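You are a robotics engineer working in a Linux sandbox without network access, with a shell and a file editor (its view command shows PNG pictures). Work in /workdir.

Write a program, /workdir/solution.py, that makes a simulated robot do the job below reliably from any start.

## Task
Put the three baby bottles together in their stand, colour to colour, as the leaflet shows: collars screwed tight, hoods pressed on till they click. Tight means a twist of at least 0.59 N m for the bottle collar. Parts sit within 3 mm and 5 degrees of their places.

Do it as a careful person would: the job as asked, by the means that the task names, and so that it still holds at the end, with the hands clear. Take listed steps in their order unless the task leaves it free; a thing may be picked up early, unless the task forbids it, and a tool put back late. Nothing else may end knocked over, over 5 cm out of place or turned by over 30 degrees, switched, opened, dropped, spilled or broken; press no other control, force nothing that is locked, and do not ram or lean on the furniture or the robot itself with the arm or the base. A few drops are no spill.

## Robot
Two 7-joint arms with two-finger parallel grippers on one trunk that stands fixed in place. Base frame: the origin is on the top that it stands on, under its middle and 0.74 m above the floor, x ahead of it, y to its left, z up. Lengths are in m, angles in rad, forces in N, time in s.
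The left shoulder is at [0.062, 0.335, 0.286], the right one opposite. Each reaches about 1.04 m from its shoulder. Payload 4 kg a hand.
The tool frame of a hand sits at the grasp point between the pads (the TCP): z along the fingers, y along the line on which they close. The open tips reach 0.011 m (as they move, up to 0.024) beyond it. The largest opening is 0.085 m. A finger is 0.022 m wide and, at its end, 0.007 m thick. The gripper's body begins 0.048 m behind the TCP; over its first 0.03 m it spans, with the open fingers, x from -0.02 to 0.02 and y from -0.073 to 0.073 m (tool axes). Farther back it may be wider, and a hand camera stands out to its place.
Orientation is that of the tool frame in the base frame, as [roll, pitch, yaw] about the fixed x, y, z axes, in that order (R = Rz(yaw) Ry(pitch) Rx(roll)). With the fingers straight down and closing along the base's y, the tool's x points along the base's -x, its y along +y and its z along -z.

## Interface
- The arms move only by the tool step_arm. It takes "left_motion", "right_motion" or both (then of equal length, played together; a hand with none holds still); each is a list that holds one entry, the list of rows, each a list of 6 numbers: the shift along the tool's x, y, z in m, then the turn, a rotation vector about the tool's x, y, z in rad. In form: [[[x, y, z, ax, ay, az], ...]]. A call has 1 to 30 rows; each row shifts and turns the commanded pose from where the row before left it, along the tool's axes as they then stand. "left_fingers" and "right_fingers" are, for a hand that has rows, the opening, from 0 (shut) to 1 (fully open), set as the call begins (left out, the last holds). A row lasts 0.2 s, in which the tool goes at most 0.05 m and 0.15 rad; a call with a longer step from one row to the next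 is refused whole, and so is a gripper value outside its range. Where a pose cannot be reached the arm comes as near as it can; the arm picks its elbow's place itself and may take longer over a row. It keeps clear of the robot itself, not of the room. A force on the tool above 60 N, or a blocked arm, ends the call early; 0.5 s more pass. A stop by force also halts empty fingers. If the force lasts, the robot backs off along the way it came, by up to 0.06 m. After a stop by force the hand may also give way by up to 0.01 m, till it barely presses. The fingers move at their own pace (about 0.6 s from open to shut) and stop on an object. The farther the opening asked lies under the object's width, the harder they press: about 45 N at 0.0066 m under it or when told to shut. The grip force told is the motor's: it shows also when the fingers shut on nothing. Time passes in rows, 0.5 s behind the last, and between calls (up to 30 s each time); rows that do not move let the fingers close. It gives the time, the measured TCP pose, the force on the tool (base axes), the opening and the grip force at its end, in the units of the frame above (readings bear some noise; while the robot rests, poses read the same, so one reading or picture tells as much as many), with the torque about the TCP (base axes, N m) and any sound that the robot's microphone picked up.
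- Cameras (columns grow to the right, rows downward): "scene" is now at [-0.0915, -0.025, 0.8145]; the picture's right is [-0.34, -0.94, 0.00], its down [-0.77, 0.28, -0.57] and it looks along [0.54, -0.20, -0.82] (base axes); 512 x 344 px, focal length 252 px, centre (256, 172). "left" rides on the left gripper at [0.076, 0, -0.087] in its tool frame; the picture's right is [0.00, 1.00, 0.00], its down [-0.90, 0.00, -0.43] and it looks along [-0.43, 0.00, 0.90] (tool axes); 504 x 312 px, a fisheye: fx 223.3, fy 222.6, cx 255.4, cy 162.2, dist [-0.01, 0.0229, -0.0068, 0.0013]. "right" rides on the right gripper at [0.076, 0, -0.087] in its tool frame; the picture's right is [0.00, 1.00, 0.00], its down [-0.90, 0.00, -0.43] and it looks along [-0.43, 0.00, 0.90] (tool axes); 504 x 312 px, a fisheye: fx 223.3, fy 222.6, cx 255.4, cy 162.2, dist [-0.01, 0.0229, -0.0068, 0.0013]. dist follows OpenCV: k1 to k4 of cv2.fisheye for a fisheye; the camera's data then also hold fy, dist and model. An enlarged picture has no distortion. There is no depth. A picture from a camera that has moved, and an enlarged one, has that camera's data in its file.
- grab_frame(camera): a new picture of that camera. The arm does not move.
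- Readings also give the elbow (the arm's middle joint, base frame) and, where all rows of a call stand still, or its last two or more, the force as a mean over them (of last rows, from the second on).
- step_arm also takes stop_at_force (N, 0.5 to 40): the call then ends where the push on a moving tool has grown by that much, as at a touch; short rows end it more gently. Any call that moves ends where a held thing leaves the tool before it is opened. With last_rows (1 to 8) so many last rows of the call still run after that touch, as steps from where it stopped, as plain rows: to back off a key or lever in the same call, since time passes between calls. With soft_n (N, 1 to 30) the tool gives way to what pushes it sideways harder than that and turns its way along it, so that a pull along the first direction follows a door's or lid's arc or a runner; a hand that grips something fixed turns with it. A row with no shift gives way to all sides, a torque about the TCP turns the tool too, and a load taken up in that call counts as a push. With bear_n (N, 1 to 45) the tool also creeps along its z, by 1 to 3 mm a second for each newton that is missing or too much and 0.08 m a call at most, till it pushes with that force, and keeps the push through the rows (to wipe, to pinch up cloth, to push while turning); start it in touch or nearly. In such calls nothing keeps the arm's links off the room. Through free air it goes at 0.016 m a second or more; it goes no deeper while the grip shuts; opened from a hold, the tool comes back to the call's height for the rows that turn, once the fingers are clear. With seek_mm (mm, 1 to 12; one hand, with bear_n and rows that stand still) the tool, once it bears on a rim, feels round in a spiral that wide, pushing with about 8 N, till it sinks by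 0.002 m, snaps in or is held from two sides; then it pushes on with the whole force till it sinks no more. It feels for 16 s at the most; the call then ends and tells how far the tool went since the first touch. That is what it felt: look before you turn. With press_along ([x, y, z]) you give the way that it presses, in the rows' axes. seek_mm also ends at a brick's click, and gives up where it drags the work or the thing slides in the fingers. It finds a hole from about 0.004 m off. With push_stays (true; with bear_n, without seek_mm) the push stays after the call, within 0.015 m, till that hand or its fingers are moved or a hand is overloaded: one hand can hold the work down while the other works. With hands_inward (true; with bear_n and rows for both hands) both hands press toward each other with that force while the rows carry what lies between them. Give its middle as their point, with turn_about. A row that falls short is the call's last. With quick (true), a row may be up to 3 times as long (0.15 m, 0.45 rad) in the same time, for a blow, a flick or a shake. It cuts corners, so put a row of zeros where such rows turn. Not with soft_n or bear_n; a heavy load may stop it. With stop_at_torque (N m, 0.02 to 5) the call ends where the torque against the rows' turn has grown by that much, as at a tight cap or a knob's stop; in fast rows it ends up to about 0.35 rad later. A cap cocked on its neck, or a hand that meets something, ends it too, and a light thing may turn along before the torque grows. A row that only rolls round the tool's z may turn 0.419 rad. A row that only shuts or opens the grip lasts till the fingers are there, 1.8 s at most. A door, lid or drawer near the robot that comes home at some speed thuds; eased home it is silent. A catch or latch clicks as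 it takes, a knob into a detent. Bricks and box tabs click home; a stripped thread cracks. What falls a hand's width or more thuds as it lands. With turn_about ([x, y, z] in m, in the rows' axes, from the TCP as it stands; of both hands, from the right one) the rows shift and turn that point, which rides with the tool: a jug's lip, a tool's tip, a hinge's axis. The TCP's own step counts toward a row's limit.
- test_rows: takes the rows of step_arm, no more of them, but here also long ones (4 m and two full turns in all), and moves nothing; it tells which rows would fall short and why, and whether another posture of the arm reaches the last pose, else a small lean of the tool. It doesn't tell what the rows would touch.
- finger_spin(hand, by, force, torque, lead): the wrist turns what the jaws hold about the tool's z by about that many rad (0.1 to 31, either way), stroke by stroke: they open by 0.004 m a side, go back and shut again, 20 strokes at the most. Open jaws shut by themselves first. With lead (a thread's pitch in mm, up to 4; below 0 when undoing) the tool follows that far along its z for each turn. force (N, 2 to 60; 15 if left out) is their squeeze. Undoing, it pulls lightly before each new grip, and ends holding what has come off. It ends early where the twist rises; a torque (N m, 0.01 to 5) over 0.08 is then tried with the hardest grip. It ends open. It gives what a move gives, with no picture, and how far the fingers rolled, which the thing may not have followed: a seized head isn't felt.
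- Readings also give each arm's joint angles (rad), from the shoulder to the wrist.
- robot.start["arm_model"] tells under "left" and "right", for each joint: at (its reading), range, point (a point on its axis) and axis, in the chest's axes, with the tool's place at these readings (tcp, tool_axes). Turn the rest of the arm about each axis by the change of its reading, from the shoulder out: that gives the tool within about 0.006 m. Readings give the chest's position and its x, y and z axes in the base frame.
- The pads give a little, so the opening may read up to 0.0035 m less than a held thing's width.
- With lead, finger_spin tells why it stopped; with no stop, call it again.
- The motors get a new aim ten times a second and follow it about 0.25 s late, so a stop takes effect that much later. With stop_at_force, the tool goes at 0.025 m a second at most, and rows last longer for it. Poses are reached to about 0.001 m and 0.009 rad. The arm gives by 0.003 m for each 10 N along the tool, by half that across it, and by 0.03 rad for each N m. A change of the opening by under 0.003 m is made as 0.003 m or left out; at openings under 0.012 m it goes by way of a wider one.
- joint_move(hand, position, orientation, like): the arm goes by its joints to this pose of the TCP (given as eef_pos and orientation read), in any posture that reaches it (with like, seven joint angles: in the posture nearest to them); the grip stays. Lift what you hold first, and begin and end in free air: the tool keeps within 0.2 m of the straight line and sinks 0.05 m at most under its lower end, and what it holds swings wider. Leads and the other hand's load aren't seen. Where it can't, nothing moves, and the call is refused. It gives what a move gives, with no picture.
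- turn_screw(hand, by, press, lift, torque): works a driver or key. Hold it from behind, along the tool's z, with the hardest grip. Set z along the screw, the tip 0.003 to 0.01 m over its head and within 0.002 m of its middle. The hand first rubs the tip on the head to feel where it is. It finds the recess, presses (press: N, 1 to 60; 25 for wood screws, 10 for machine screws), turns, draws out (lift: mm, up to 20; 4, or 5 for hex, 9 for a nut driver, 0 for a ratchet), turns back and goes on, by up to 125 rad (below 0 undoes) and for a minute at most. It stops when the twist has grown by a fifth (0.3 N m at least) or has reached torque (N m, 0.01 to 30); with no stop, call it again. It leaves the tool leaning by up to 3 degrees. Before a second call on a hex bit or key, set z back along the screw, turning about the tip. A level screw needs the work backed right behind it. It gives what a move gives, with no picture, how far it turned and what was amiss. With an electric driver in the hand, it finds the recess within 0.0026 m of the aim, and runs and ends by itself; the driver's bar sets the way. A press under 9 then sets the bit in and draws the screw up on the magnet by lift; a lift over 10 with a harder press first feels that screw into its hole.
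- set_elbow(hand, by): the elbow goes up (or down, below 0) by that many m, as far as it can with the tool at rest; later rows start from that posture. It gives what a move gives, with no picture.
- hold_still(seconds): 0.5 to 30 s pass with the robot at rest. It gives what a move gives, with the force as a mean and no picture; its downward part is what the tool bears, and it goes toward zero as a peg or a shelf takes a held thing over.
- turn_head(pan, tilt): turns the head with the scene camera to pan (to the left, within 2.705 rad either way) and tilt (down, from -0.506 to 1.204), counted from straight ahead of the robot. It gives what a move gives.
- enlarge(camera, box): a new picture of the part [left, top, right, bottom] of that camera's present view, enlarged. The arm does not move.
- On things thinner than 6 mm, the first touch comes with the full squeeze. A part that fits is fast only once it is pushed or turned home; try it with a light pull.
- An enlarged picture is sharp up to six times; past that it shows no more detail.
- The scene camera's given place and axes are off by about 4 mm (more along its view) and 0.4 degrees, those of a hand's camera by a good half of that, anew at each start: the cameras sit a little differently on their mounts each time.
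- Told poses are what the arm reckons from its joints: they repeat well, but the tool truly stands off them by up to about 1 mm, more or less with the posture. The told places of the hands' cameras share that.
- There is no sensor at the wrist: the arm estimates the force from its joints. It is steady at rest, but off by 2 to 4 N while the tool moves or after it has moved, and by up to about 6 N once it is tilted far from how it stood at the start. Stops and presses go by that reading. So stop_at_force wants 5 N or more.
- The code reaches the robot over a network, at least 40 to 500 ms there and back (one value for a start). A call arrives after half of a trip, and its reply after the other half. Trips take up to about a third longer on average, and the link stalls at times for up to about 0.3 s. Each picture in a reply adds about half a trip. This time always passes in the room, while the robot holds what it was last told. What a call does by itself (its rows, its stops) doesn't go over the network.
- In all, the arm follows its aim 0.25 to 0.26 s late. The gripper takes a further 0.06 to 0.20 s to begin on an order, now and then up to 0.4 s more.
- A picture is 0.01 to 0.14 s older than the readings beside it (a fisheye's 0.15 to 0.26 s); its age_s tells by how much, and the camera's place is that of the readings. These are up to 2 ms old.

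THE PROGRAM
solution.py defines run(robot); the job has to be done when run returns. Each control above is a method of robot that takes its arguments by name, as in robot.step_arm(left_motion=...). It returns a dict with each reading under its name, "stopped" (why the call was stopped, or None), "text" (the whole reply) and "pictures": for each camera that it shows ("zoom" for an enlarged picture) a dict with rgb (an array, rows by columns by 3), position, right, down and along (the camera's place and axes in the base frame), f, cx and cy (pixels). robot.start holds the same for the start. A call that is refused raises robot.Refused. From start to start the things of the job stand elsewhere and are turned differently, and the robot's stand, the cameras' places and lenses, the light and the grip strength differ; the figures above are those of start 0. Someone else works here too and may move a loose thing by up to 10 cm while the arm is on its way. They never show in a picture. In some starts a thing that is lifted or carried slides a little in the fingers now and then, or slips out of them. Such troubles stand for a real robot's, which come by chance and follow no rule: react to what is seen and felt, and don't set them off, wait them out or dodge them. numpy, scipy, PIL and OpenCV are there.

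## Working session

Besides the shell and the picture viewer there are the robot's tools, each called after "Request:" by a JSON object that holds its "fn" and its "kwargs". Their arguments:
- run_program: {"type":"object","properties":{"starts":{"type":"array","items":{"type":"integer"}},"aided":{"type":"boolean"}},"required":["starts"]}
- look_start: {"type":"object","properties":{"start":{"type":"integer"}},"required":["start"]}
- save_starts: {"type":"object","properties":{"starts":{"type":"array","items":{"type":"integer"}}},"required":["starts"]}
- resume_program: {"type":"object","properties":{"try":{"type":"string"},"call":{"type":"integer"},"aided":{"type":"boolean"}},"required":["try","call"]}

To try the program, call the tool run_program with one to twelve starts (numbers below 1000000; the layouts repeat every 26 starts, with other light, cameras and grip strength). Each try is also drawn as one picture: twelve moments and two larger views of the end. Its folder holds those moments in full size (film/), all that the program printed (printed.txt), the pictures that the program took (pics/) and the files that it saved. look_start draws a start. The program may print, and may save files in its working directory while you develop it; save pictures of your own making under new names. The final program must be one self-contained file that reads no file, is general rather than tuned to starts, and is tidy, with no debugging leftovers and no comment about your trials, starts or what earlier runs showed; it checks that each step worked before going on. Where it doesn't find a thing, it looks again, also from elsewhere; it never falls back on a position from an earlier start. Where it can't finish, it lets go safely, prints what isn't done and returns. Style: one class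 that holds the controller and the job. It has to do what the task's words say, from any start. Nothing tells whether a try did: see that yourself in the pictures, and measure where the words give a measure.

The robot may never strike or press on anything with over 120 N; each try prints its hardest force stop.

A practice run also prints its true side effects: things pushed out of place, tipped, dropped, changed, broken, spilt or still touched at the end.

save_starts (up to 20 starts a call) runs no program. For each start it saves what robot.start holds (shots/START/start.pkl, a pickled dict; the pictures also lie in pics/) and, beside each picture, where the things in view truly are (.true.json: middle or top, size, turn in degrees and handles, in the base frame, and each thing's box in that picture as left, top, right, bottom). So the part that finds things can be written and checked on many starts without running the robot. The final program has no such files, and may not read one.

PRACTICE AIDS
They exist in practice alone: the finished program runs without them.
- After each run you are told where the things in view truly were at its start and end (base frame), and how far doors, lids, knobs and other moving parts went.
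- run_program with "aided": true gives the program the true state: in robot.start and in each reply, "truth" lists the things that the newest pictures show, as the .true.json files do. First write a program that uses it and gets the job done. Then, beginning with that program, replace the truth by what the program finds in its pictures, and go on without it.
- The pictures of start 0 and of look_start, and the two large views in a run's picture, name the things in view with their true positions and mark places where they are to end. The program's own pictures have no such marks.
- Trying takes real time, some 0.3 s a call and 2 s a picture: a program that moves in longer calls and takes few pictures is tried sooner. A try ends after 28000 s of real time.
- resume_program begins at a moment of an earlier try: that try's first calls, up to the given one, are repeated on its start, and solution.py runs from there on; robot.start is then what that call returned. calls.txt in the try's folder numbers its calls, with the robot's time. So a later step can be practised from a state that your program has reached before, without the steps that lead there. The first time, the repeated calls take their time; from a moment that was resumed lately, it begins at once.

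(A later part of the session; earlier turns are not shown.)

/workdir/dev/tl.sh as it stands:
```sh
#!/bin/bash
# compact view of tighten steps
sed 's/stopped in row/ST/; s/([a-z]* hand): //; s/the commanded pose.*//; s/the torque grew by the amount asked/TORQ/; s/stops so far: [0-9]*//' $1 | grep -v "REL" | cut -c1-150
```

```bash
cd /workdir && for x in "523 524" "529 52" "530 116" "531 512"; do set -- $x; echo "-- $1"; dev/tl.sh runs/039_start$1/log.txt | grep -B4 -A1 "^  #$2 " | cut -c1-170; dev/tl.sh runs/039_start$1/log.txt | awk -v n="$2" '$1=="#"n{f=1} f' | grep "^==" | head -8 | cut -c1-110 | tr '\n' ';'; echo; done
```

```text
-- 523
  #521 sl2 fing=40 p(265.6 203.7 39.7) y1.55 t0.14 F(0 -1 -0) T(0.17 0.14 0.00) w43.5 g17
  FIT66@522 took g hood(266 206) s0.93 v0.84  d(0.0 0.0 0.0) x(0.3)
  #523 sl4  p(266.4 203.3 99.3) y1.55 t0.14 F(0 -2 -2) T(0.27 0.14 -0.12) w43.5 g17
== put hood green -1.28 0.14
  #524 sl24  p(306.9 60.4 220.3) y0.49 t0.14 F(1 -0 0) T(0.08 0.26 -0.02) w38.3 g0 heard: thud ST 9 the held thing left the tool; 
== recover RuntimeError('a move was stopped: ST 9 the held thing left the tool; 
== recover RuntimeError('a move was stopped: ST 9 the held thing left the tool; ;== go_ready;== survey -0.04;== search True leaflet [ 0.4035 -0.1342 -1.6236] holes {'green': '(237 -262)', 'blue': '(238 -176)', 'pink': ';== set_aside g hood(401 235) lean90 h-44 g hood(237 -262);== confirm g hood(401 235) lean90 h-44 -0.77 -0.35;== set_down;== go_ready;
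-- 529
  #49 sl4 forc=12 p(314.1 -138.2 70.9) y-1.07 t0.00 F(-0 1 -1) T(0.02 -0.23 -0.08) w67.6 g0
  #50 sl2 fing=40 p(314.1 -138.3 71.1) y-1.07 t0.00 F(-0 1 -0) T(-0.01 -0.24 -0.09) w49.7 g37
  #51 sl4  p(314.1 -138.8 156.2) y-1.07 t0.00 F(0 1 -1) T(-0.17 -0.21 -0.19) w49.7 g37
== put bottle green -1.11 0.00
  #52 sl7  p(241.3 -118.7 223.4) y-1.09 t0.01 F(-0 -0 0) T(0.08 -0.20 -0.08) w39.6 g0 heard: thud ST 4 the held thing left the tool; 
== recover RuntimeError('a move was stopped: ST 4 the held thing left the tool; 
== recover RuntimeError('a move was stopped: ST 4 the held thing left the tool; ;== go_ready;== survey -0.16;== search True leaflet [ 0.42   -0.0945 -1.4756] holes {'pink': '(208 26)', 'blue': '(211 -55)', 'green': '(21;== review green -1.25 0.0;== recover RuntimeError('the bottle is not in the green place');== go_ready;== survey -0.16;
-- 530
  FIT25@112 loc a teat(545 -164) s0.99 v1.00  e0.88
  #113 sr3 fing=42 p(541.1 -167.4 75.8) y0.61 t0.28 F(1 -2 -1) T(0.38 0.22 -0.05) w41.5 g0
  #114 sr3 forc=12 p(540.9 -166.9 37.8) y0.61 t0.28 F(-0 0 -2) T(-0.03 0.04 -0.10) w41.5 g0
  #115 sr2 fing=14 p(540.9 -166.9 37.9) y0.61 t0.28 F(-0 0 -2) T(-0.02 0.03 -0.11) w13.5 g0
  #116 sr1 fing=42 p(540.9 -166.9 37.8) y0.61 t0.28 F(-0 0 -2) T(-0.02 0.03 -0.11) w41.5 g0
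== recover RuntimeError('the fingers missed the teat')
== recover RuntimeError('the fingers missed the teat');== go_ready;== survey -0.11;== search True leaflet [0.6752 0.0497 0.1624] holes {'pink': '(806 -132)', 'blue': '(724 -148)', 'green': '(64;== confirm a teat(480 -178) 0.92 0.28;== put teat pink 0.27 0.28;== review pink 0.27 0.28;== confirm g collar(420 -344) -0.17 0.0;
-- 531
  #509 sr10 bear=45 p(431.9 -552.2 181.3) y-0.53 t0.01 F(-6 -1 44) T(0.48 0.47 0.02) w0.0 g37 heard: snap
  #510 sr4 bear=5 p(430.3 -552.6 182.0) y-0.53 t0.00 F(1 -2 4) T(0.37 0.17 0.05) w0.0 g37
  #511 sr4  p(430.3 -552.8 229.2) y-0.53 t0.00 F(0 -1 -2) T(0.11 0.09 0.00) w0.0 g38
== confirm g hood(126 -153) 1.22 -0.17
  #512 sr18 fing=62 p(164.3 -163.4 123.8) y1.03 t-0.15 F(-0 -1 -1) T(0.22 -0.06 0.10) w61.5 g0 right hand out of reach, approached as far as the arm c
== recover RuntimeError('the arm fell 52 mm short')
== recover RuntimeError('the arm fell 52 mm short');== go_ready;== survey -0.36;== search True leaflet [ 0.4821 -0.2036 -0.7816] holes {'pink': '(427 -550)', 'blue': '(368 -494)', 'green': ';== confirm g hood(126 -153) 1.22 -0.17;== put hood green -0.38 -0.17;== review green -0.38 -0.17;== snap green;
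```

View /workdir/runs/039_start529/film.png

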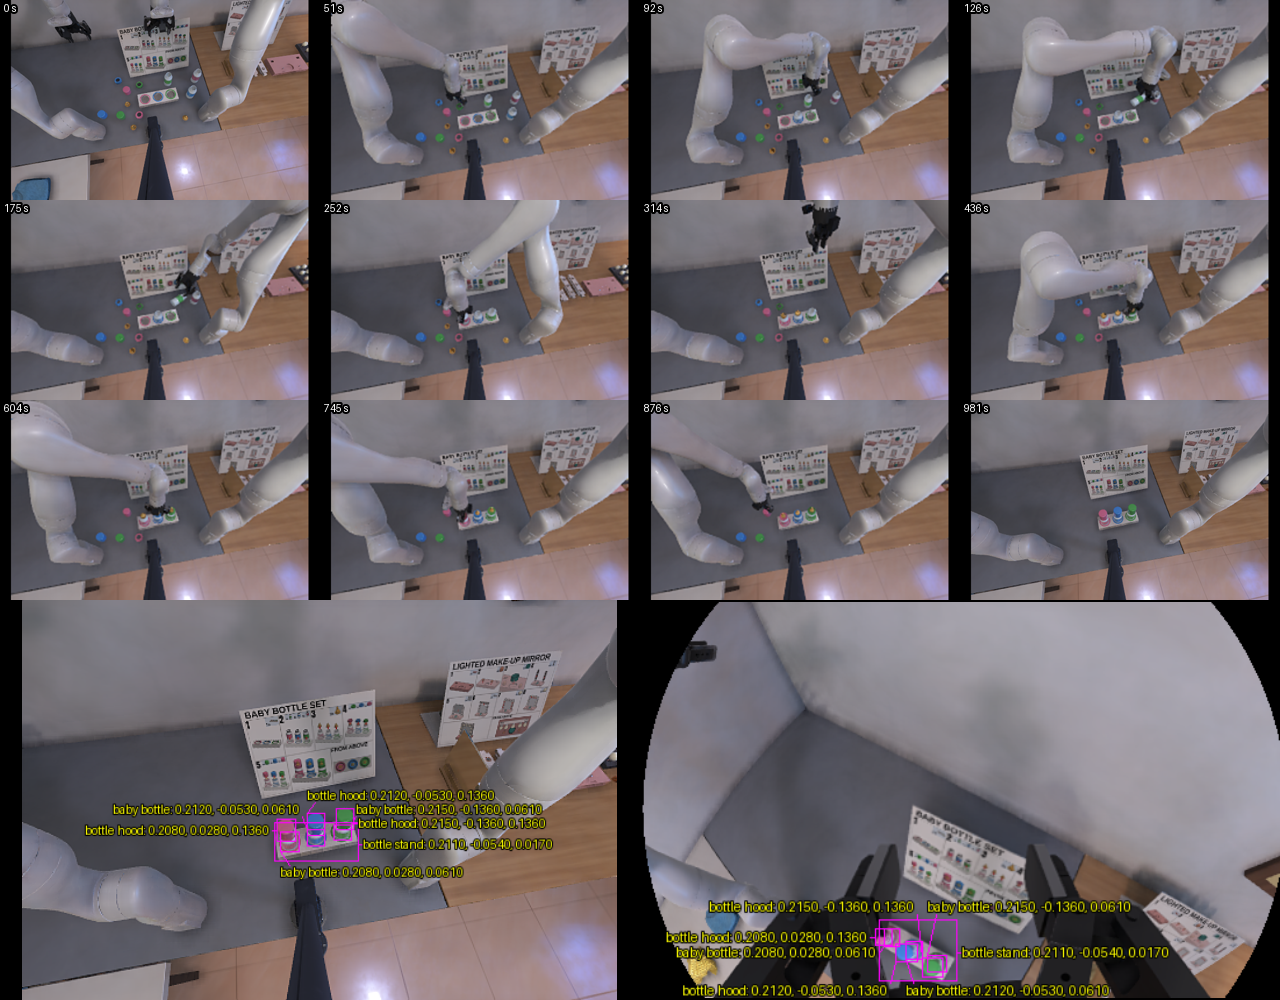

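Request:
{"fn": "run_program", "kwargs": {"starts": [532,533,534,535,536,537,538,539,540,541,542,543]}}

```text
start 532: the program ran to its end; ended at 869 s after 431 calls; force stops 0; side effects: none; picture: runs/040_start532/film.png
truly, at the start (base frame, m): bottle stand middle [0.58, -0.146, 0.017], turned -5.0 degrees; baby bottle middle [0.846, -0.294, 0.055], turned 128.0 degrees; bottle teat middle [0.751, -0.226, 0.021], turned -85.0 degrees; baby bottle middle [0.681, -0.051, 0.055], turned 170.0 degrees; bottle teat middle [0.692, -0.28, 0.021], turned 49.0 degrees; baby bottle middle [0.763, -0.128, 0.055], turned -25.0 degrees; bottle teat middle [0.517, -0.315, 0.021], turned -8.0 degrees; bottle collar middle [0.347, -0.342, 0.009], turned -110.0 degrees; bottle hood middle [0.605, -0.302, 0.022], turned 150.0 degrees; bottle collar middle [0.379, -0.04, 0.009], turned 64.0 degrees; bottle hood middle [0.257, -0.345, 0.022], turned 19.0 degrees; bottle collar middle [0.317, -0.17, 0.009], turned 108.0 degrees; bottle hood middle [0.249, 0.077, 0.022], turned 154.0 degrees; bottle leaflet middle [0.668, 0.102, 0.133], turned 3.0 degrees
truly, at the end (base frame, m): bottle stand middle [0.583, -0.144, 0.017], turned -5.0 degrees; baby bottle middle [0.501, -0.137, 0.061], turned 88.0 degrees; bottle teat middle [0.665, -0.151, 0.129], turned -103.0 degrees; baby bottle middle [0.584, -0.144, 0.061], turned 135.0 degrees; bottle teat middle [0.584, -0.144, 0.129], turned 35.0 degrees; baby bottle middle [0.665, -0.151, 0.061], turned -46.0 degrees; bottle teat middle [0.501, -0.137, 0.129], turned -20.0 degrees; bottle collar middle [0.501, -0.137, 0.111], turned 44.0 degrees; bottle hood middle [0.501, -0.137, 0.136], turned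 172.0 degrees; bottle collar middle [0.584, -0.144, 0.111], turned -157.0 degrees; bottle hood middle [0.584, -0.144, 0.136], turned 49.0 degrees; bottle collar middle [0.665, -0.151, 0.111], turned -118.0 degrees; bottle hood middle [0.665, -0.151, 0.136], turned 107.0 degrees
All three bottles are put together.
real 1194s ['-++', '++', '++']

start 533: the program ran to its end; ended at 918 s after 452 calls; force stops 0; side effects: none; picture: runs/040_start533/film.png
truly, at the start (base frame, m): bottle stand middle [0.218, -0.037, 0.017], turned -91.0 degrees; baby bottle middle [0.243, -0.242, 0.055], turned 53.0 degrees; bottle teat middle [0.086, 0.195, 0.021], turned -131.0 degrees; baby bottle middle [0.136, -0.236, 0.055], turned 79.0 degrees; bottle teat middle [0.304, -0.1, 0.021], turned 132.0 degrees; baby bottle middle [0.083, -0.125, 0.055], turned -30.0 degrees; bottle teat middle [0.272, -0.353, 0.021], turned 160.0 degrees; bottle collar middle [0.3, 0.185, 0.009], turned 143.0 degrees; bottle hood middle [0.335, 0.285, 0.022], turned 11.0 degrees; bottle collar middle [0.215, 0.224, 0.009], turned -27.0 degrees; bottle hood middle [0.307, 0.017, 0.022], turned 96.0 degrees; bottle collar middle [0.121, 0.125, 0.009], turned 23.0 degrees; bottle hood middle [0.117, -0.027, 0.022], turned 21.0 degrees; bottle leaflet middle [0.509, -0.027, 0.133], turned -104.0 degrees; mirror pane middle [0.36, -0.588, 0.093], turned 0.0 degrees; slotted block middle [0.36, -0.59, 0.015], turned 0.0 degrees
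truly, at the end (base frame, m): bottle stand middle [0.219, -0.038, 0.017], turned -91.0 degrees; baby bottle middle [0.221, 0.045, 0.061], turned 48.0 degrees; bottle teat middle [0.218, -0.12, 0.129], turned -128.0 degrees; baby bottle middle [0.22, -0.037, 0.061], turned -29.0 degrees; bottle teat middle [0.221, 0.045, 0.129], turned 89.0 degrees; baby bottle middle [0.218, -0.12, 0.061], turned -57.0 degrees; bottle teat middle [0.219, -0.037, 0.129], turned 141.0 degrees; bottle collar middle [0.221, 0.045, 0.111], turned -58.0 degrees; bottle hood middle [0.221, 0.045, 0.136], turned 8.0 degrees; bottle collar middle [0.22, -0.037, 0.111], turned 95.0 degrees; bottle hood middle [0.22, -0.037, 0.136], turned 121.0 degrees; bottle collar middle [0.218, -0.12, 0.111], turned 121.0 degrees; bottle hood middle [0.218, -0.12, 0.136], turned -53.0 degrees
All three bottles are put together.
real 1191s ['++', '++', '-++']

start 534: the program ran to its end; ended at 823 s after 471 calls; force stops 0; side effects: none; picture: runs/040_start534/film.png
truly, at the start (base frame, m): bottle stand middle [0.58, -0.142, 0.017], turned -1.0 degrees; baby bottle middle [0.915, -0.119, 0.055], turned 23.0 degrees; bottle teat middle [0.821, -0.313, 0.021], turned -162.0 degrees; baby bottle middle [0.623, -0.241, 0.055], turned -41.0 degrees; bottle teat middle [0.414, -0.149, 0.021], turned 17.0 degrees; baby bottle middle [0.763, -0.073, 0.055], turned 42.0 degrees; bottle teat middle [0.685, -0.045, 0.021], turned 61.0 degrees; bottle collar middle [0.277, -0.273, 0.009], turned -9.0 degrees; bottle hood middle [0.321, -0.191, 0.022], turned -36.0 degrees; bottle collar middle [0.32, -0.064, 0.009], turned -62.0 degrees; bottle hood middle [0.601, -0.032,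 0.022], turned 173.0 degrees; bottle collar middle [0.449, -0.337, 0.009], turned 162.0 degrees; bottle hood middle [0.207, -0.073, 0.022], turned -101.0 degrees; bottle leaflet middle [0.602, 0.162, 0.133], turned 15.0 degrees
truly, at the end (base frame, m): bottle stand middle [0.576, -0.142, 0.017], turned 1.0 degrees; baby bottle middle [0.493, -0.145, 0.061], turned -45.0 degrees; bottle teat middle [0.576, -0.142, 0.129], turned -150.0 degrees; baby bottle middle [0.576, -0.142, 0.061], turned -38.0 degrees; bottle teat middle [0.657, -0.141, 0.129], turned 52.0 degrees; baby bottle middle [0.658, -0.141, 0.061], turned 31.0 degrees; bottle teat middle [0.493, -0.144, 0.129], turned 19.0 degrees; bottle collar middle [0.493, -0.145, 0.111], turned 152.0 degrees; bottle hood middle [0.493, -0.145, 0.136], turned -20.0 degrees; bottle collar middle [0.576, -0.142, 0.111], turned 78.0 degrees; bottle hood middle [0.576, -0.142, 0.136], turned 166.0 degrees; bottle collar middle [0.658, -0.141, 0.111], turned -18.0 degrees; bottle hood middle [0.658, -0.141, 0.136], turned -141.0 degrees
All three bottles are put together.
real 1096s ['++', '++', '++']

start 535: the program ran to its end; ended at 915 s after 453 calls; force stops 0; side effects: none; picture: runs/040_start535/film.png
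truly, at the start (base frame, m): bottle stand middle [0.506, 0.405, 0.017], turned 45.0 degrees; baby bottle middle [0.668, 0.682, 0.055], turned -159.0 degrees; bottle teat middle [0.449, 0.508, 0.021], turned 159.0 degrees; baby bottle middle [0.856, 0.457, 0.055], turned -105.0 degrees; bottle teat middle [0.523, 0.275, 0.021], turned -154.0 degrees; baby bottle middle [0.633, 0.551, 0.055], turned 110.0 degrees; bottle teat middle [0.759, 0.492, 0.021], turned 120.0 degrees; bottle collar middle [0.445, 0.087, 0.009], turned 96.0 degrees; bottle hood middle [0.413, 0.438, 0.022], turned -180.0 degrees; bottle collar middle [0.559, 0.15, 0.009], turned -68.0 degrees; bottle hood middle [0.325, 0.329, 0.022], turned 166.0 degrees; bottle collar middle [0.161, 0.26, 0.009], turned 147.0 degrees; bottle hood middle [0.429, 0.226, 0.022], turned -155.0 degrees; bottle leaflet middle [0.348, 0.62, 0.133], turned 46.0 degrees
truly, at the end (base frame, m): bottle stand middle [0.505, 0.404, 0.017], turned 45.0 degrees; baby bottle middle [0.448, 0.346, 0.061], turned 155.0 degrees; bottle teat middle [0.506, 0.404, 0.129], turned 134.0 degrees; baby bottle middle [0.505, 0.404, 0.061], turned -73.0 degrees; bottle teat middle [0.448, 0.346, 0.129], turned -166.0 degrees; baby bottle middle [0.564, 0.463, 0.061], turned 81.0 degrees; bottle teat middle [0.564, 0.462, 0.129], turned 105.0 degrees; bottle collar middle [0.448, 0.346, 0.111], turned -73.0 degrees; bottle hood middle [0.448, 0.346, 0.136], turned 93.0 degrees; bottle collar middle [0.505, 0.404, 0.111], turned 107.0 degrees; bottle hood middle [0.505, 0.404, 0.136], turned -160.0 degrees; bottle collar middle [0.564, 0.463, 0.111], turned 25.0 degrees; bottle hood middle [0.564, 0.463, 0.136], turned -138.0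 degrees
All three bottles are put together.
real 1206s ['++', '-++', '-++']

start 536: the program ran to its end; ended at 772 s after 452 calls; force stops 0; side effects: none; picture: runs/040_start536/film.png
truly, at the start (base frame, m): bottle stand middle [0.21, -0.539, 0.017], turned -90.0 degrees; baby bottle middle [0.334, -0.752, 0.055], turned -106.0 degrees; bottle teat middle [0.219, -0.248, 0.021], turned -14.0 degrees; baby bottle middle [0.178, -0.833, 0.055], turned 41.0 degrees; bottle teat middle [0.014, -0.422, 0.021], turned -65.0 degrees; baby bottle middle [0.089, -0.55, 0.055], turned -145.0 degrees; bottle teat middle [0.205, -0.732, 0.021], turned 80.0 degrees; bottle collar middle [0.153, -0.365, 0.009], turned 179.0 degrees; bottle hood middle [0.311, -0.256, 0.022], turned 16.0 degrees; bottle collar middle [0.292, -0.445, 0.009], turned -173.0 degrees; bottle hood middle [0.244, -0.179, 0.022], turned 40.0 degrees; bottle collar middle [0.325, -0.345, 0.009], turned -135.0 degrees; bottle hood middle [0.148, -0.258, 0.022], turned 98.0 degrees; bottle leaflet middle [0.49, -0.487, 0.133], turned -91.0 degrees
truly, at the end (base frame, m): bottle stand middle [0.209, -0.54, 0.017], turned -89.0 degrees; baby bottle middle [0.208, -0.458, 0.061], turned -134.0 degrees; bottle teat middle [0.208, -0.458, 0.129], turned -117.0 degrees; baby bottle middle [0.209, -0.54, 0.061], turned 44.0 degrees; baby bottle middle [0.21, -0.623, 0.061], turned -136.0 degrees; bottle collar middle [0.208, -0.458, 0.111], turned -77.0 degrees; bottle hood middle [0.208, -0.458, 0.136], turned -39.0 degrees; bottle collar middle [0.209, -0.54, 0.111], turned -41.0 degrees; bottle hood middle [0.209, -0.54, 0.136], turned -51.0 degrees; bottle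 collar middle [0.21, -0.623, 0.111], turned -2.0 degrees; bottle hood middle [0.21, -0.623, 0.136], turned -4.0 degrees
All three bottles are put together.
real 1051s ['++', '++', '++']

start 537: the program ran to its end; ended at 784 s after 450 calls; force stops 0; side effects: none; picture: runs/040_start537/film.png
truly, at the start (base frame, m): bottle stand middle [0.463, -0.513, 0.017], turned -45.0 degrees; baby bottle middle [0.604, -0.742, 0.055], turned -28.0 degrees; bottle teat middle [0.47, -0.638, 0.021], turned -132.0 degrees; baby bottle middle [0.664, -0.585, 0.055], turned -28.0 degrees; bottle teat middle [0.434, -0.689, 0.021], turned 67.0 degrees; baby bottle middle [0.494, -0.416, 0.055], turned 18.0 degrees; bottle teat middle [0.508, -0.758, 0.021], turned -151.0 degrees; bottle collar middle [0.301, -0.429, 0.009], turned 166.0 degrees; bottle hood middle [0.422, -0.168, 0.022], turned -160.0 degrees; bottle collar middle [0.358, -0.345, 0.009], turned 69.0 degrees; bottle hood middle [0.301, -0.244, 0.022], turned -73.0 degrees; bottle collar middle [0.376, -0.607, 0.009], turned 107.0 degrees; bottle hood middle [0.209, -0.41, 0.022], turned 60.0 degrees
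truly, at the end (base frame, m): bottle stand middle [0.464, -0.513, 0.017], turned -45.0 degrees; baby bottle middle [0.405, -0.455, 0.061], turned -46.0 degrees; bottle teat middle [0.522, -0.572, 0.129], turned 169.0 degrees; baby bottle middle [0.463, -0.513, 0.061], turned -61.0 degrees; bottle teat middle [0.463, -0.513, 0.129], turned 130.0 degrees; baby bottle middle [0.522, -0.572, 0.061], turned -39.0 degrees; bottle teat middle [0.405, -0.455, 0.129], turned -148.0 degrees; bottle collar middle [0.405, -0.455, 0.111], turned -13.0 degrees; bottle hood middle [0.405, -0.455, 0.136], turned 157.0 degrees; bottle collar middle [0.463, -0.513, 0.111], turned -163.0 degrees; bottle hood middle [0.463, -0.513, 0.136], turned -114.0 degrees; bottle collar middle [0.522, -0.572, 0.111], turned -108.0 degrees; bottle hood middle [0.522, -0.572, 0.136], turned 63.0 degrees
All three bottles are put together.
real 1084s ['++', '-++', '-++']

start 538: the program ran to its end; ended at 830 s after 479 calls; force stops 0; side effects: none; picture: runs/040_start538/film.png
truly, at the start (base frame, m): bottle stand middle [0.504, 0.403, 0.017], turned 34.0 degrees; baby bottle middle [0.675, 0.409, 0.055], turned -20.0 degrees; bottle teat middle [0.689, 0.274, 0.021], turned -77.0 degrees; baby bottle middle [0.653, 0.576, 0.055], turned 89.0 degrees; bottle teat middle [0.456, 0.506, 0.021], turned 104.0 degrees; baby bottle middle [0.759, 0.556, 0.055], turned -114.0 degrees; bottle teat middle [0.762, 0.433, 0.021], turned 124.0 degrees; bottle collar middle [0.607, 0.316, 0.009], turned -163.0 degrees; bottle hood middle [0.303, 0.289, 0.022], turned -8.0 degrees; bottle collar middle [0.333, 0.128, 0.009], turned -146.0 degrees; bottle hood middle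 [0.138, 0.243, 0.022], turned 69.0 degrees; bottle collar middle [0.368, 0.203, 0.009], turned -159.0 degrees; bottle hood middle [0.464, 0.116, 0.022], turned -168.0 degrees; bottle leaflet middle [0.287, 0.536, 0.133], turned 45.0 degrees
truly, at the end (base frame, m): bottle stand middle [0.501, 0.403, 0.017], turned 35.0 degrees; baby bottle middle [0.434, 0.355, 0.061], turned -38.0 degrees; baby bottle middle [0.501, 0.403, 0.061], turned 45.0 degrees; bottle teat middle [0.568, 0.451, 0.129], turned -28.0 degrees; baby bottle middle [0.568, 0.451, 0.061], turned -131.0 degrees; bottle teat middle [0.501, 0.403, 0.129], turned 94.0 degrees; bottle collar middle [0.434, 0.355, 0.111], turned -1.0 degrees; bottle hood middle [0.434, 0.355, 0.136], turned -116.0 degrees; bottle collar middle [0.501, 0.403, 0.111], turned 69.0 degrees; bottle hood middle [0.501, 0.403, 0.136], turned 135.0 degrees; bottle collar middle [0.568, 0.451, 0.111], turned 36.0 degrees; bottle hood middle [0.568, 0.451, 0.136], turned -127.0 degrees
All three bottles are put together.
real 1093s ['the fingers missed the t@109', '++', '++', '++']

start 539: the program ran to its end; ended at 1008 s after 496 calls; force stops 0; side effects: none; picture: runs/040_start539/film.png
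truly, at the start (base frame, m): bottle stand middle [0.396, -0.364, 0.017], turned -46.0 degrees; baby bottle middle [0.638, -0.427, 0.055], turned -91.0 degrees; bottle teat middle [0.236, -0.417, 0.021], turned -22.0 degrees; baby bottle middle [0.54, -0.359, 0.055], turned 96.0 degrees; bottle teat middle [0.346, -0.496, 0.021], turned 80.0 degrees; baby bottle middle [0.41, -0.685, 0.055], turned 25.0 degrees; bottle teat middle [0.541, -0.59, 0.021], turned -160.0 degrees; bottle collar middle [0.391, -0.554, 0.009], turned -138.0 degrees; bottle hood middle [0.132, -0.112, 0.022], turned 166.0 degrees; bottle collar middle [0.209, -0.07, 0.009], turned 18.0 degrees; bottle hood middle [0.216, -0.182, 0.022], turned -23.0 degrees; bottle collar middle [0.375, -0.226, 0.009], turned 142.0 degrees; bottle hood middle [0.085, -0.211, 0.022], turned -133.0 degrees; bottle leaflet middle [0.664, -0.239, 0.133], turned -44.0 degrees; mirror pane middle [0.882, -0.656, 0.093], turned 45.0 degrees
truly, at the end (base frame, m): bottle stand middle [0.39, -0.361, 0.017], turned -46.0 degrees; baby bottle middle [0.334, -0.301, 0.061], turned -97.0 degrees; bottle teat middle [0.447, -0.42, 0.129], turned -67.0 degrees; baby bottle middle [0.39, -0.361, 0.061], turned 14.0 degrees; bottle teat middle [0.334, -0.301, 0.129], turned 93.0 degrees; baby bottle middle [0.447, -0.42, 0.061], turned 6.0 degrees; bottle teat middle [0.391, -0.361, 0.129], turned 132.0 degrees; bottle collar middle [0.334, -0.301, 0.111], turned 55.0 degrees; bottle hood middle [0.334, -0.301, 0.136], turned 89.0 degrees; bottle collar middle [0.39, -0.361, 0.111], turned 41.0 degrees; bottle hood middle [0.39, -0.361, 0.136], turned -71.0 degrees; bottle collar middle [0.447, -0.42, 0.111],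 turned -136.0 degrees; bottle hood middle [0.447, -0.42, 0.136], turned 154.0 degrees
All three bottles are put together.
real 1388s ['teat slid -3', '+--+', '+-+', '-+-+', 'hood slid 4']

start 540: the program ran to its end; ended at 964 s after 557 calls; force stops 0; side effects: none; picture: runs/040_start540/film.png
truly, at the start (base frame, m): bottle stand middle [0.555, 0.436, 0.017], turned -132.0 degrees; baby bottle middle [0.669, 0.261, 0.055], turned 30.0 degrees; bottle teat middle [0.551, 0.08, 0.021], turned 149.0 degrees; baby bottle middle [0.62, 0.348, 0.055], turned -131.0 degrees; bottle teat middle [0.756, 0.39, 0.021], turned -113.0 degrees; baby bottle middle [0.72, 0.567, 0.055], turned -85.0 degrees; bottle teat middle [0.544, 0.273, 0.021], turned -57.0 degrees; bottle collar middle [0.471, 0.239, 0.009], turned 142.0 degrees; bottle hood middle [0.238, 0.357, 0.022], turned 177.0 degrees; bottle collar middle [0.343, 0.059, 0.009], turned 18.0 degrees; bottle hood middle [0.393, 0.139, 0.022], turned 58.0 degrees; bottle collar middle [0.359, 0.223, 0.009], turned 65.0 degrees; bottle hood middle [0.613, 0.142, 0.022], turned -26.0 degrees; bottle leaflet middle [0.393, 0.598, 0.133], turned 59.0 degrees
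truly, at the end (base frame, m): bottle stand middle [0.557, 0.435, 0.017], turned -131.0 degrees; baby bottle middle [0.611, 0.497, 0.061], turned -26.0 degrees; bottle teat middle [0.504, 0.373, 0.129], turned -154.0 degrees; baby bottle middle [0.557, 0.435, 0.061], turned -151.0 degrees; bottle teat middle [0.558, 0.435, 0.129], turned -138.0 degrees; baby bottle middle [0.504, 0.373, 0.061], turned -128.0 degrees; bottle teat middle [0.61, 0.497, 0.129], turned -111.0 degrees; bottle collar middle [0.611, 0.497, 0.111], turned -96.0 degrees; bottle hood middle [0.611, 0.497, 0.136], turned -93.0 degrees; bottle collar middle [0.557, 0.435, 0.111], turned -122.0 degrees; bottle hood middle [0.557, 0.435, 0.136], turned 100.0 degrees; bottle collar middle [0.504, 0.373, 0.111], turned -131.0 degrees; bottle hood middle [0.504, 0.373, 0.136], turned -1.0 degrees
All three bottles are put together.
real 1286s ['teat slid -3', 'the amber teat is not wh@101', 'a move was stopped: stop@124', '++', '---++', 'collar slid 3', '+-+']

start 541: the program ran to its end; ended at 865 s after 467 calls; force stops 0; side effects: none; picture: runs/040_start541/film.png
truly, at the start (base frame, m): bottle stand middle [0.215, -0.04, 0.017], turned -90.0 degrees; baby bottle middle [0.165, -0.236, 0.055], turned -156.0 degrees; bottle teat middle [0.303, -0.067, 0.021], turned 91.0 degrees; baby bottle middle [0.375, -0.283, 0.055], turned -69.0 degrees; bottle teat middle [0.156, -0.325, 0.021], turned 97.0 degrees; baby bottle middle [0.329, -0.147, 0.055], turned -91.0 degrees; bottle teat middle [0.123, -0.118, 0.021], turned 157.0 degrees; bottle collar middle [0.036, 0.103, 0.009], turned 138.0 degrees; bottle hood middle [0.309, 0.174, 0.022], turned -45.0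 degrees; bottle collar middle [0.366, 0.298, 0.009], turned -105.0 degrees; bottle hood middle [0.322, 0.061, 0.022], turned 51.0 degrees; bottle collar middle [0.111, 0.019, 0.009], turned 91.0 degrees; bottle hood middle [0.213, 0.19, 0.022], turned -157.0 degrees; bottle leaflet middle [0.509, 0.022, 0.133], turned -90.0 degrees
truly, at the end (base frame, m): bottle stand middle [0.217, -0.037, 0.017], turned -89.0 degrees; baby bottle middle [0.215, 0.045, 0.061], turned 123.0 degrees; bottle teat middle [0.216, 0.045, 0.129], turned 47.0 degrees; baby bottle middle [0.218, -0.037, 0.061], turned -68.0 degrees; bottle teat middle [0.219, -0.12, 0.129], turned 22.0 degrees; baby bottle middle [0.219, -0.12, 0.061], turned -90.0 degrees; bottle teat middle [0.217, -0.037, 0.129], turned -177.0 degrees; bottle collar middle [0.215, 0.045, 0.111], turned -121.0 degrees; bottle hood middle [0.215, 0.045, 0.136], turned -33.0 degrees; bottle collar middle [0.218, -0.037, 0.111], turned -58.0 degrees; bottle hood middle [0.218, -0.037, 0.136], turned 59.0 degrees; bottle collar middle [0.219, -0.12, 0.111], turned 158.0 degrees; bottle hood middle [0.219, -0.12, 0.136], turned -177.0 degrees
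All three bottles are put together.
real 1135s ['+-+', '-++', '++']

start 542: the program ran to its end; ended at 1383 s after 709 calls; force stops 0; side effects: none; picture: runs/040_start542/film.png
truly, at the start (base frame, m): bottle stand middle [0.571, -0.113, 0.017], turned 2.0 degrees; baby bottle middle [0.874, -0.088, 0.055], turned 38.0 degrees; bottle teat middle [0.307, -0.133, 0.021], turned 154.0 degrees; baby bottle middle [0.763, -0.334, 0.055], turned 97.0 degrees; bottle teat middle [0.665, -0.28, 0.021], turned -55.0 degrees; baby bottle middle [0.748, -0.106, 0.055], turned 124.0 degrees; bottle teat middle [0.578, -0.247, 0.021], turned 102.0 degrees; bottle collar middle [0.369, -0.23, 0.009], turned -114.0 degrees; bottle hood middle [0.175, -0.174, 0.022], turned -69.0 degrees; bottle collar middle [0.222, -0.061, 0.009], turned 97.0 degrees; bottle hood middle [0.488, -0.323, 0.022], turned -8.0 degrees; bottle collar middle [0.553, -0.021, 0.009], turned 54.0 degrees; bottle hood middle [0.25, 0.055, 0.022], turned 78.0 degrees; bottle leaflet middle [0.564, 0.152, 0.133], turned -7.0 degrees
truly, at the end (base frame, m): bottle stand middle [0.566, -0.114, 0.017], turned 2.0 degrees; baby bottle middle [0.484, -0.117, 0.061], turned 7.0 degrees; bottle teat middle [0.485, -0.117, 0.129], turned 114.0 degrees; baby bottle middle [0.566, -0.115, 0.061], turned -17.0 degrees; bottle teat middle [0.648, -0.111, 0.129], turned -67.0 degrees; baby bottle middle [0.648, -0.111, 0.061], turned 103.0 degrees; bottle teat middle [0.566, -0.115, 0.129], turned -4.0 degrees; bottle collar middle [0.484, -0.117, 0.111], turned 37.0 degrees; bottle hood middle [0.484, -0.117, 0.136], turned -38.0 degrees; bottle collar middle [0.566,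 -0.115, 0.111], turned 113.0 degrees; bottle hood middle [0.566, -0.115, 0.136], turned 21.0 degrees; bottle collar middle [0.648, -0.111, 0.111], turned 163.0 degrees; bottle hood middle [0.648, -0.111, 0.136], turned 26.0 degrees
All three bottles are put together.
real 1783s ['a move was stopped: stop@37', 'the bottle does not go i@149', 'the bottle does not go i@220', '-++', '-+--+', '-++']

start 543: the program ran to its end; ended at 944 s after 551 calls; force stops 0; side effects: none; picture: runs/040_start543/film.png
truly, at the start (base frame, m): bottle stand middle [0.628, -0.062, 0.017], turned 167.0 degrees; baby bottle middle [0.863, -0.04, 0.055], turned 133.0 degrees; bottle teat middle [0.518, -0.299, 0.021], turned -26.0 degrees; baby bottle middle [0.749, -0.287, 0.055], turned -26.0 degrees; bottle teat middle [0.588, -0.269, 0.021], turned -177.0 degrees; baby bottle middle [0.745, -0.177, 0.055], turned 92.0 degrees; bottle teat middle [0.825, -0.238, 0.021], turned -8.0 degrees; bottle collar middle [0.402, -0.071, 0.009], turned -114.0 degrees; bottle hood middle [0.329, -0.155, 0.022], turned 93.0 degrees; bottle collar middle [0.19, -0.069, 0.009], turned 103.0 degrees; bottle hood middle [0.511, -0.191, 0.022], turned -78.0 degrees; bottle collar middle [0.654, -0.177, 0.009], turned -46.0 degrees; bottle hood middle [0.332, -0.239, 0.022], turned 147.0 degrees; bottle leaflet middle [0.557, 0.142, 0.133], turned -5.0 degrees
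truly, at the end (base frame, m): bottle stand middle [0.627, -0.06, 0.017], turned 168.0 degrees; baby bottle middle [0.707, -0.076, 0.061], turned -176.0 degrees; bottle teat middle [0.546, -0.043, 0.129], turned -5.0 degrees; baby bottle middle [0.627, -0.06, 0.061], turned -51.0 degrees; bottle teat middle [0.628, -0.06, 0.129], turned 178.0 degrees; baby bottle middle [0.546, -0.043, 0.061], turned 50.0 degrees; bottle collar middle [0.707, -0.076, 0.111], turned 18.0 degrees; bottle hood middle [0.707, -0.076, 0.136], turned 107.0 degrees; bottle collar middle [0.627, -0.06, 0.111], turned -153.0 degrees; bottle hood middle [0.627, -0.06, 0.136], turned -68.0 degrees; bottle collar middle [0.546, -0.043, 0.111], turned 86.0 degrees; bottle hood middle [0.546, -0.043, 0.136], turned 134.0 degrees
All three bottles are put together.
real 1340s ['the fingers missed the t@106', '++', '+-+', 'collar slid 4', '--+-+']
```

```bash
cd /workdir; cmp job.py dev/job_v7.py && echo same; dev/tl.sh runs/040_start542/log.txt | awk '$1=="#34"{f=1} $1=="#112"{f=0} f' | grep -v "sr[123] *p(\|jr0\|jl0" | cut -c1-165 | head -75
```

```text
same
  #34 sr4 forc=12 p(761.3 -334.6 72.4) y-0.01 t0.14 F(-0 0 2) T(-0.08 0.00 0.03) w68.0 g0
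  #35 sr2 fing=40 p(761.6 -334.4 72.9) y-0.01 t0.14 F(0 -1 2) T(0.02 0.13 0.13) w49.2 g33
  #36 sr4  p(761.8 -334.6 157.4) y-0.01 t0.14 F(0 0 1) T(0.02 0.21 0.10) w49.2 g33
== put bottle blue 0.40 0.14
  #37 sr10  p(660.6 -220.8 196.8) y0.18 t0.14 F(0 -2 2) T(0.22 0.16 0.27) w40.0 g0 heard: thud ST 5 the held thing left the tool; 
== recover RuntimeError('a move was stopped: ST 5 the held thing left the tool; 
== go_ready
  #39 sr13  p(376.2 -375.4 465.9) y-0.15 t-0.00 F(1 -0 -0) T(0.08 0.20 0.01) w40.0 g0
== survey -0.23
== search True leaflet [ 0.5466  0.0501 -0.1376] holes {'pink': '(490 -124)', 'blue': '(571 -122)', 'green': '(653 -120)'}
     g hood(251 48) 0.87 ; g bottle(751 -117) 0.86 ; p bottle(877 -100) 0.86 ; b hood(487 -331) 0.83 ; p hood(175 -180) 0.81 ; b bottle(745 -212) lean
== set_aside b bottle(745 -212) lean90 h61 b bottle(571 -122)
== confirm b bottle(745 -212) lean90 h61 -2.06 0.0
  #53 sr17 fing=68 p(745.1 -208.6 130.3) y-2.06 t0.00 F(0 0 0) T(0.01 0.13 0.02) w68.4 g0
  FIT7@54 loc b bottle(747 -199) lean90 h64 s0.96 v1.00  e0.43
  #55 sr3 fing=80 p(746.5 -197.8 94.5) y-2.03 t0.00 F(1 1 0) T(-0.07 0.08 0.15) w80.0 g0
  #56 sr4 forc=12 p(747.7 -198.3 40.4) y-2.02 t-0.00 F(-1 0 1) T(-0.06 -0.05 0.26) w80.0 g0
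  #57 sr3 forc=12 p(746.6 -197.9 39.8) y-2.03 t-0.00 F(0 0 1) T(0.05 0.04 0.09) w80.4 g0
  #58 sr2 fing=40 p(746.5 -197.9 39.7) y-2.03 t-0.00 F(-0 0 2) T(0.07 0.06 0.08) w49.6 g32
  #59 sr4  p(747.0 -197.2 99.6) y-2.03 t-0.00 F(0 0 0) T(-0.16 0.18 0.04) w49.6 g32
== set_down
  #60 sr30  p(389.6 -61.6 166.8) y1.69 t-0.00 F(-0 -0 1) T(-0.01 -0.03 0.13) w49.6 g31
  #61 sr4  p(388.8 -51.5 90.4) y1.84 t-0.00 F(-0 -0 0) T(0.06 -0.09 0.18) w49.6 g31
  #62 sr7 forc=7 p(388.8 -50.6 39.7) y1.84 t-0.00 F(-1 0 4) T(-0.09 -0.26 0.24) w49.6 g32
  #63 sr1 fing=62 p(388.7 -50.6 39.6) y1.84 t-0.00 F(-1 0 1) T(-0.03 -0.27 0.22) w62.4 g0
  #64 sr4  p(389.4 -51.1 118.7) y1.84 t-0.00 F(-0 0 0) T(-0.14 0.03 0.11) w62.4 g0
== set_aside b bottle(389 -49) lean90 h-74 b bottle(571 -122)
== confirm b bottle(389 -49) lean90 h-74 -1.3 -0.52
  #65 sr27 fing=68 p(391.7 -58.4 127.2) y-1.30 t-0.53 F(-1 -0 1) T(-0.09 -0.14 0.13) w68.4 g0
  FIT8@66 loc b bottle(386 -51) lean90 h-74 s0.96 v1.00  e0.57
  #67 sr3 fing=80 p(388.5 -59.4 92.6) y-1.30 t-0.52 F(-2 0 2) T(-0.13 -0.31 -0.01) w80.4 g0
  #68 sr4 forc=12 p(389.0 -60.4 37.9) y-1.29 t-0.52 F(-2 1 1) T(-0.21 -0.34 0.05) w80.4 g0
  #69 sr2 fing=40 p(389.1 -60.4 38.0) y-1.29 t-0.52 F(-2 1 1) T(-0.21 -0.37 0.07) w48.8 g39
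  #70 sr4  p(389.4 -59.7 98.0) y-1.29 t-0.52 F(-3 0 1) T(-0.16 -0.44 -0.12) w48.8 g39
== set_down
  #71 sr23  p(674.0 -225.2 113.7) y0.89 t1.04 F(-0 -2 3) T(-0.09 0.06 0.25) w48.8 g39
  #72 sr7 forc=7 p(674.3 -224.8 65.5) y0.89 t1.05 F(0 -2 4) T(-0.18 0.10 0.42) w48.8 g40 ST 7 the force on the tool changed by as much as was asked; t
  #73 sr1 fing=62 p(674.3 -224.8 65.4) y0.89 t1.05 F(1 -2 4) T(-0.19 0.08 0.44) w61.6 g0
  #74 sr4  p(674.4 -225.2 145.6) y0.89 t1.05 F(0 -1 4) T(-0.13 0.19 0.23) w61.6 g0
== confirm b bottle(682 -215) 0.47 0.0
  #75 sr11 fing=68 p(699.0 -206.0 160.6) y0.47 t-0.00 F(-0 -0 0) T(0.08 0.03 0.24) w68.8 g0
  FIT9@76 loc b bottle(683 -215) s0.88 v1.00  e0.69
  #77 sr3 fing=68 p(682.9 -214.9 142.2) y0.47 t-0.00 F(-0 0 0) T(-0.03 0.01 0.02) w68.8 g0
  #78 sr4 forc=12 p(682.6 -215.0 71.1) y0.47 t0.00 F(-0 -0 2) T(0.05 0.02 0.16) w68.8 g0
  #79 sr2 fing=40 p(682.8 -215.0 71.5) y0.47 t0.00 F(-0 -0 2) T(0.08 -0.03 0.17) w48.8 g33
  #80 sr4  p(682.5 -214.8 156.7) y0.47 t0.00 F(0 0 -0) T(-0.12 0.11 0.08) w48.8 g33
== put bottle blue 0.40 0.00
  #81 sr7  p(534.5 -136.9 205.4) y0.40 t0.00 F(-1 -0 -0) T(-0.02 -0.05 0.17) w48.8 g32
  FIT10@82 loc b ring(571 -113) s0.91 v1.00  e1.00
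  #83 sr9  p(572.3 -114.1 128.8) y0.40 t0.00 F(-0 1 1) T(-0.15 0.02 0.06) w48.8 g33
  #84 sr3 forc=12 p(571.5 -113.6 113.0) y0.39 t0.00 F(-0 1 1) T(-0.10 0.00 0.23) w48.8 g33
  #85 sr5 forc=7 p(571.7 -113.0 77.4) y0.39 t0.00 F(-2 0 6) T(-0.18 0.14 0.14) w48.8 g32
  #86 sr1 fing=62 p(571.6 -113.0 77.4) y0.39 t0.00 F(-0 0 1) T(-0.07 0.01 0.17) w62.0 g0
  #87 sr4  p(571.4 -113.4 149.4) y0.39 t0.00 F(0 1 0) T(-0.05 0.08 0.07) w62.0 g0
== review blue 0.4 0.0
  FIT11@89 loc b bottle(572 -113) s0.80 v1.00  e0.66
== confirm g bottle(751 -117) 0.31 0.14
  #90 sr7 fing=68 p(768.4 -111.0 162.5) y0.31 t0.14 F(1 0 0) T(-0.06 0.08 0.14) w68.0 g0
  FIT12@91 loc g bottle(748 -105) s0.93 v1.00  e0.67
  #92 sr3 fing=68 p(746.1 -106.8 141.3) y0.31 t0.14 F(0 0 1) T(-0.03 0.15 -0.04) w68.0 g0
  #93 sr4 forc=12 p(746.2 -106.1 71.7) y0.31 t0.14 F(0 0 2) T(-0.03 0.10 0.23) w68.0 g0
  #94 sr2 fing=40 p(746.3 -106.1 72.1) y0.31 t0.14 F(0 0 2) T(0.00 0.06 0.24) w49.2 g34
  #95 sr4  p(746.6 -105.6 157.7) y0.31 t0.14 F(-0 -1 1) T(0.07 0.05 0.12) w49.2 g33
== put bottle green 0.36 0.14
  #96 sr6  p(613.8 -126.8 236.4) y0.36 t0.14 F(-0 -0 1) T(0.01 0.09 0.14) w49.2 g33
  FIT13@97 loc g ring(653 -111) s0.91 v1.00  e1.00
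  #98 sr11  p(651.7 -111.3 129.8) y0.36 t0.14 F(1 -0 1) T(0.16 0.10 0.24) w49.2 g33
  #99 sr3 forc=12 p(650.8 -111.5 113.0) y0.36 t0.14 F(2 1 1) T(-0.17 0.30 0.20) w49.2 g33
  #101 sr5 forc=7 p(651.2 -111.8 78.3) y0.36 t0.14 F(-1 -0 2) T(0.15 0.06 0.16) w49.2 g34 ST 5 the force on the tool changed by as much as was asked; 
  #102 sr1 fing=62 p(651.2 -111.9 78.2) y0.36 t0.14 F(-0 -1 2) T(0.12 0.08 0.17) w62.4 g0
  #103 sr4  p(651.5 -112.4 153.0) y0.36 t0.14 F(-1 -1 1) T(0.05 -0.03 0.13) w62.4 g0
== review green 0.36 0.14
  #104 sr5  p(611.0 -62.6 153.2) y0.36 t0.14 F(0 1 1) T(-0.17 0.13 0.12) w62.4 g0
  FIT14@105 loc g bottle(653 -111) s0.90 v1.00  e0.60
== confirm p bottle(877 -100) 0.28 0.56
```

View /workdir/runs/040_start542/film.png

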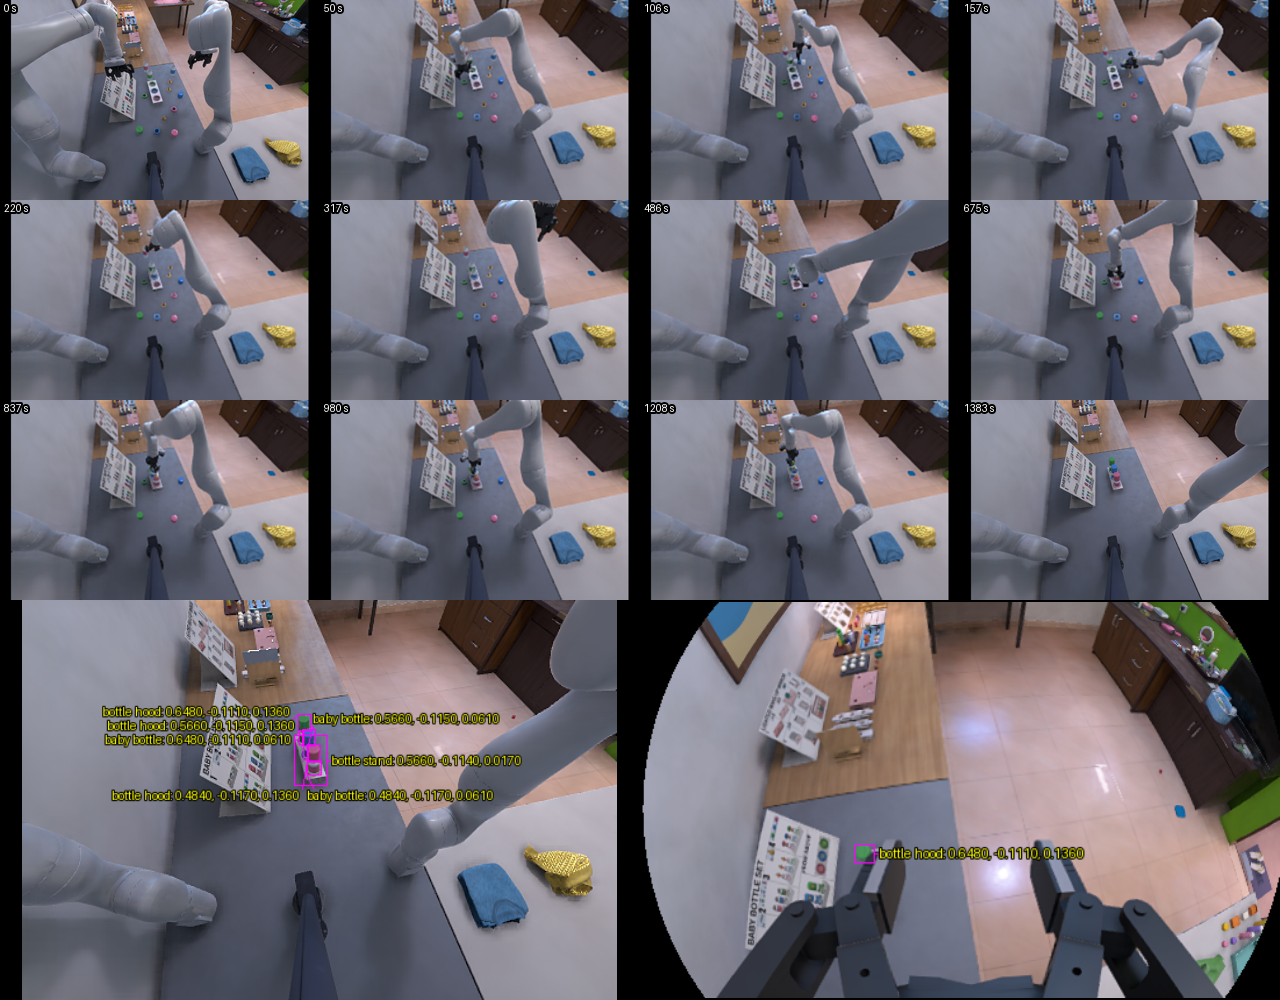

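```bash
cd /workdir && dev/tl.sh runs/040_start542/log.txt | awk '$1=="#106"{f=1} $1=="#262"{f=0} f' | grep "==\|forc=\|FIT\|fing=40" | sed 's/ the force on the tool changed.*//' | cut -c1-130 | awk 'NR<=26 || NR>=66' | head -70
```

```text
  FIT15@107 loc p bottle(874 -88) s0.96 v1.00  e0.67
  #109 sr4 forc=12 p(866.3 -90.4 74.5) y0.29 t0.56 F(0 -1 2) T(0.09 0.24 0.17) w68.4 g0
  #110 sr3 forc=12 p(865.5 -90.3 73.5) y0.29 t0.56 F(0 -1 2) T(0.06 0.17 0.28) w68.4 g0
  #111 sr2 fing=40 p(865.5 -90.1 73.6) y0.28 t0.56 F(0 -1 3) T(0.04 0.16 0.27) w49.2 g31
== put bottle pink -0.23 0.56
  FIT16@114 loc p ring(490 -117) s0.94 v1.00  e1.00
  #116 sr3 forc=12 p(482.1 -114.7 114.7) y-0.23 t0.56 F(1 -3 3) T(0.44 0.30 0.43) w48.8 g38
  #118 sr5 forc=7 p(482.0 -113.9 110.7) y-0.23 t0.56 F(1 -2 4) T(0.39 0.28 0.31) w48.8 g38 ST 2
  FIT17@121 loc p ring(489 -116) s0.93 v1.00  e1.00
  #123 sr3 forc=12 p(481.5 -114.3 114.7) y-0.23 t0.56 F(2 -1 1) T(0.17 0.28 0.17) w48.8 g38
  #124 sr5 forc=7 p(482.1 -113.7 110.4) y-0.23 t0.56 F(2 -0 2) T(0.21 0.22 0.08) w48.8 g38 ST 2
  FIT18@127 loc p ring(490 -116) s0.92 v1.00  e1.00
  #129 sr3 forc=12 p(479.9 -113.6 115.3) y-0.23 t0.56 F(2 -2 2) T(0.29 0.36 0.43) w48.8 g38
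  #130 sr5 forc=7 p(480.3 -113.6 110.3) y-0.23 t0.56 F(3 -3 2) T(0.25 0.36 0.37) w48.8 g38 ST 2
  FIT19@133 loc p ring(490 -116) s0.92 v1.00  e1.00
  #135 sr3 forc=12 p(481.8 -115.7 115.0) y-0.23 t0.56 F(2 -2 2) T(0.16 0.34 0.30) w48.8 g37
  #136 sr5 forc=7 p(482.2 -115.2 110.3) y-0.23 t0.56 F(2 -2 2) T(0.27 0.18 0.38) w48.8 g38 ST 2
  FIT20@139 loc p ring(489 -116) s0.93 v1.00  e1.00
  #141 sr3 forc=12 p(482.5 -114.3 114.4) y-0.23 t0.56 F(2 -2 2) T(0.23 0.50 0.37) w48.8 g38
  #142 sr5 forc=7 p(483.3 -114.3 110.4) y-0.23 t0.56 F(1 -1 4) T(0.04 0.37 0.28) w48.8 g38 ST 2
  FIT21@145 loc p ring(490 -116) s0.93 v1.00  e1.00
  #147 sr3 forc=12 p(482.0 -112.8 114.7) y-0.23 t0.56 F(2 -1 2) T(0.19 0.45 0.28) w48.8 g38
  #148 sr5 forc=7 p(482.1 -112.1 110.4) y-0.23 t0.56 F(2 -1 2) T(0.26 0.42 0.27) w48.8 g38 ST 2
== recover RuntimeError('the bottle does not go in')
== set_down
  #152 sr7 forc=7 p(866.4 -90.9 77.8) y0.28 t0.56 F(1 -2 4) T(0.11 0.27 0.27) w48.8 g38 ST 7
  #250 sr3 forc=12 p(481.6 -115.1 115.0) y-0.23 t0.56 F(2 -1 1) T(0.35 0.34 0.22) w49.2 g34
  #251 sr5 forc=7 p(481.6 -114.7 79.9) y-0.23 t0.56 F(3 -1 8) T(0.19 0.47 0.28) w49.2 g34
== review pink -0.23 0.56
  FIT31@255 loc p bottle(489 -117) s0.90 v1.00  e0.62
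== confirm a teat(306 -140) 0.67 0.0
  FIT32@257 loc a teat(306 -133) s0.99 v1.00  e0.79
  #259 sr3 forc=12 p(305.7 -133.3 35.5) y0.68 t-0.00 F(1 0 0) T(-0.03 0.20 0.20) w42.3 g0
  FIT33@261 took a teat(306 -133) s0.92 v0.75  d(0.0 0.0 0.0) x(-0.6)
```

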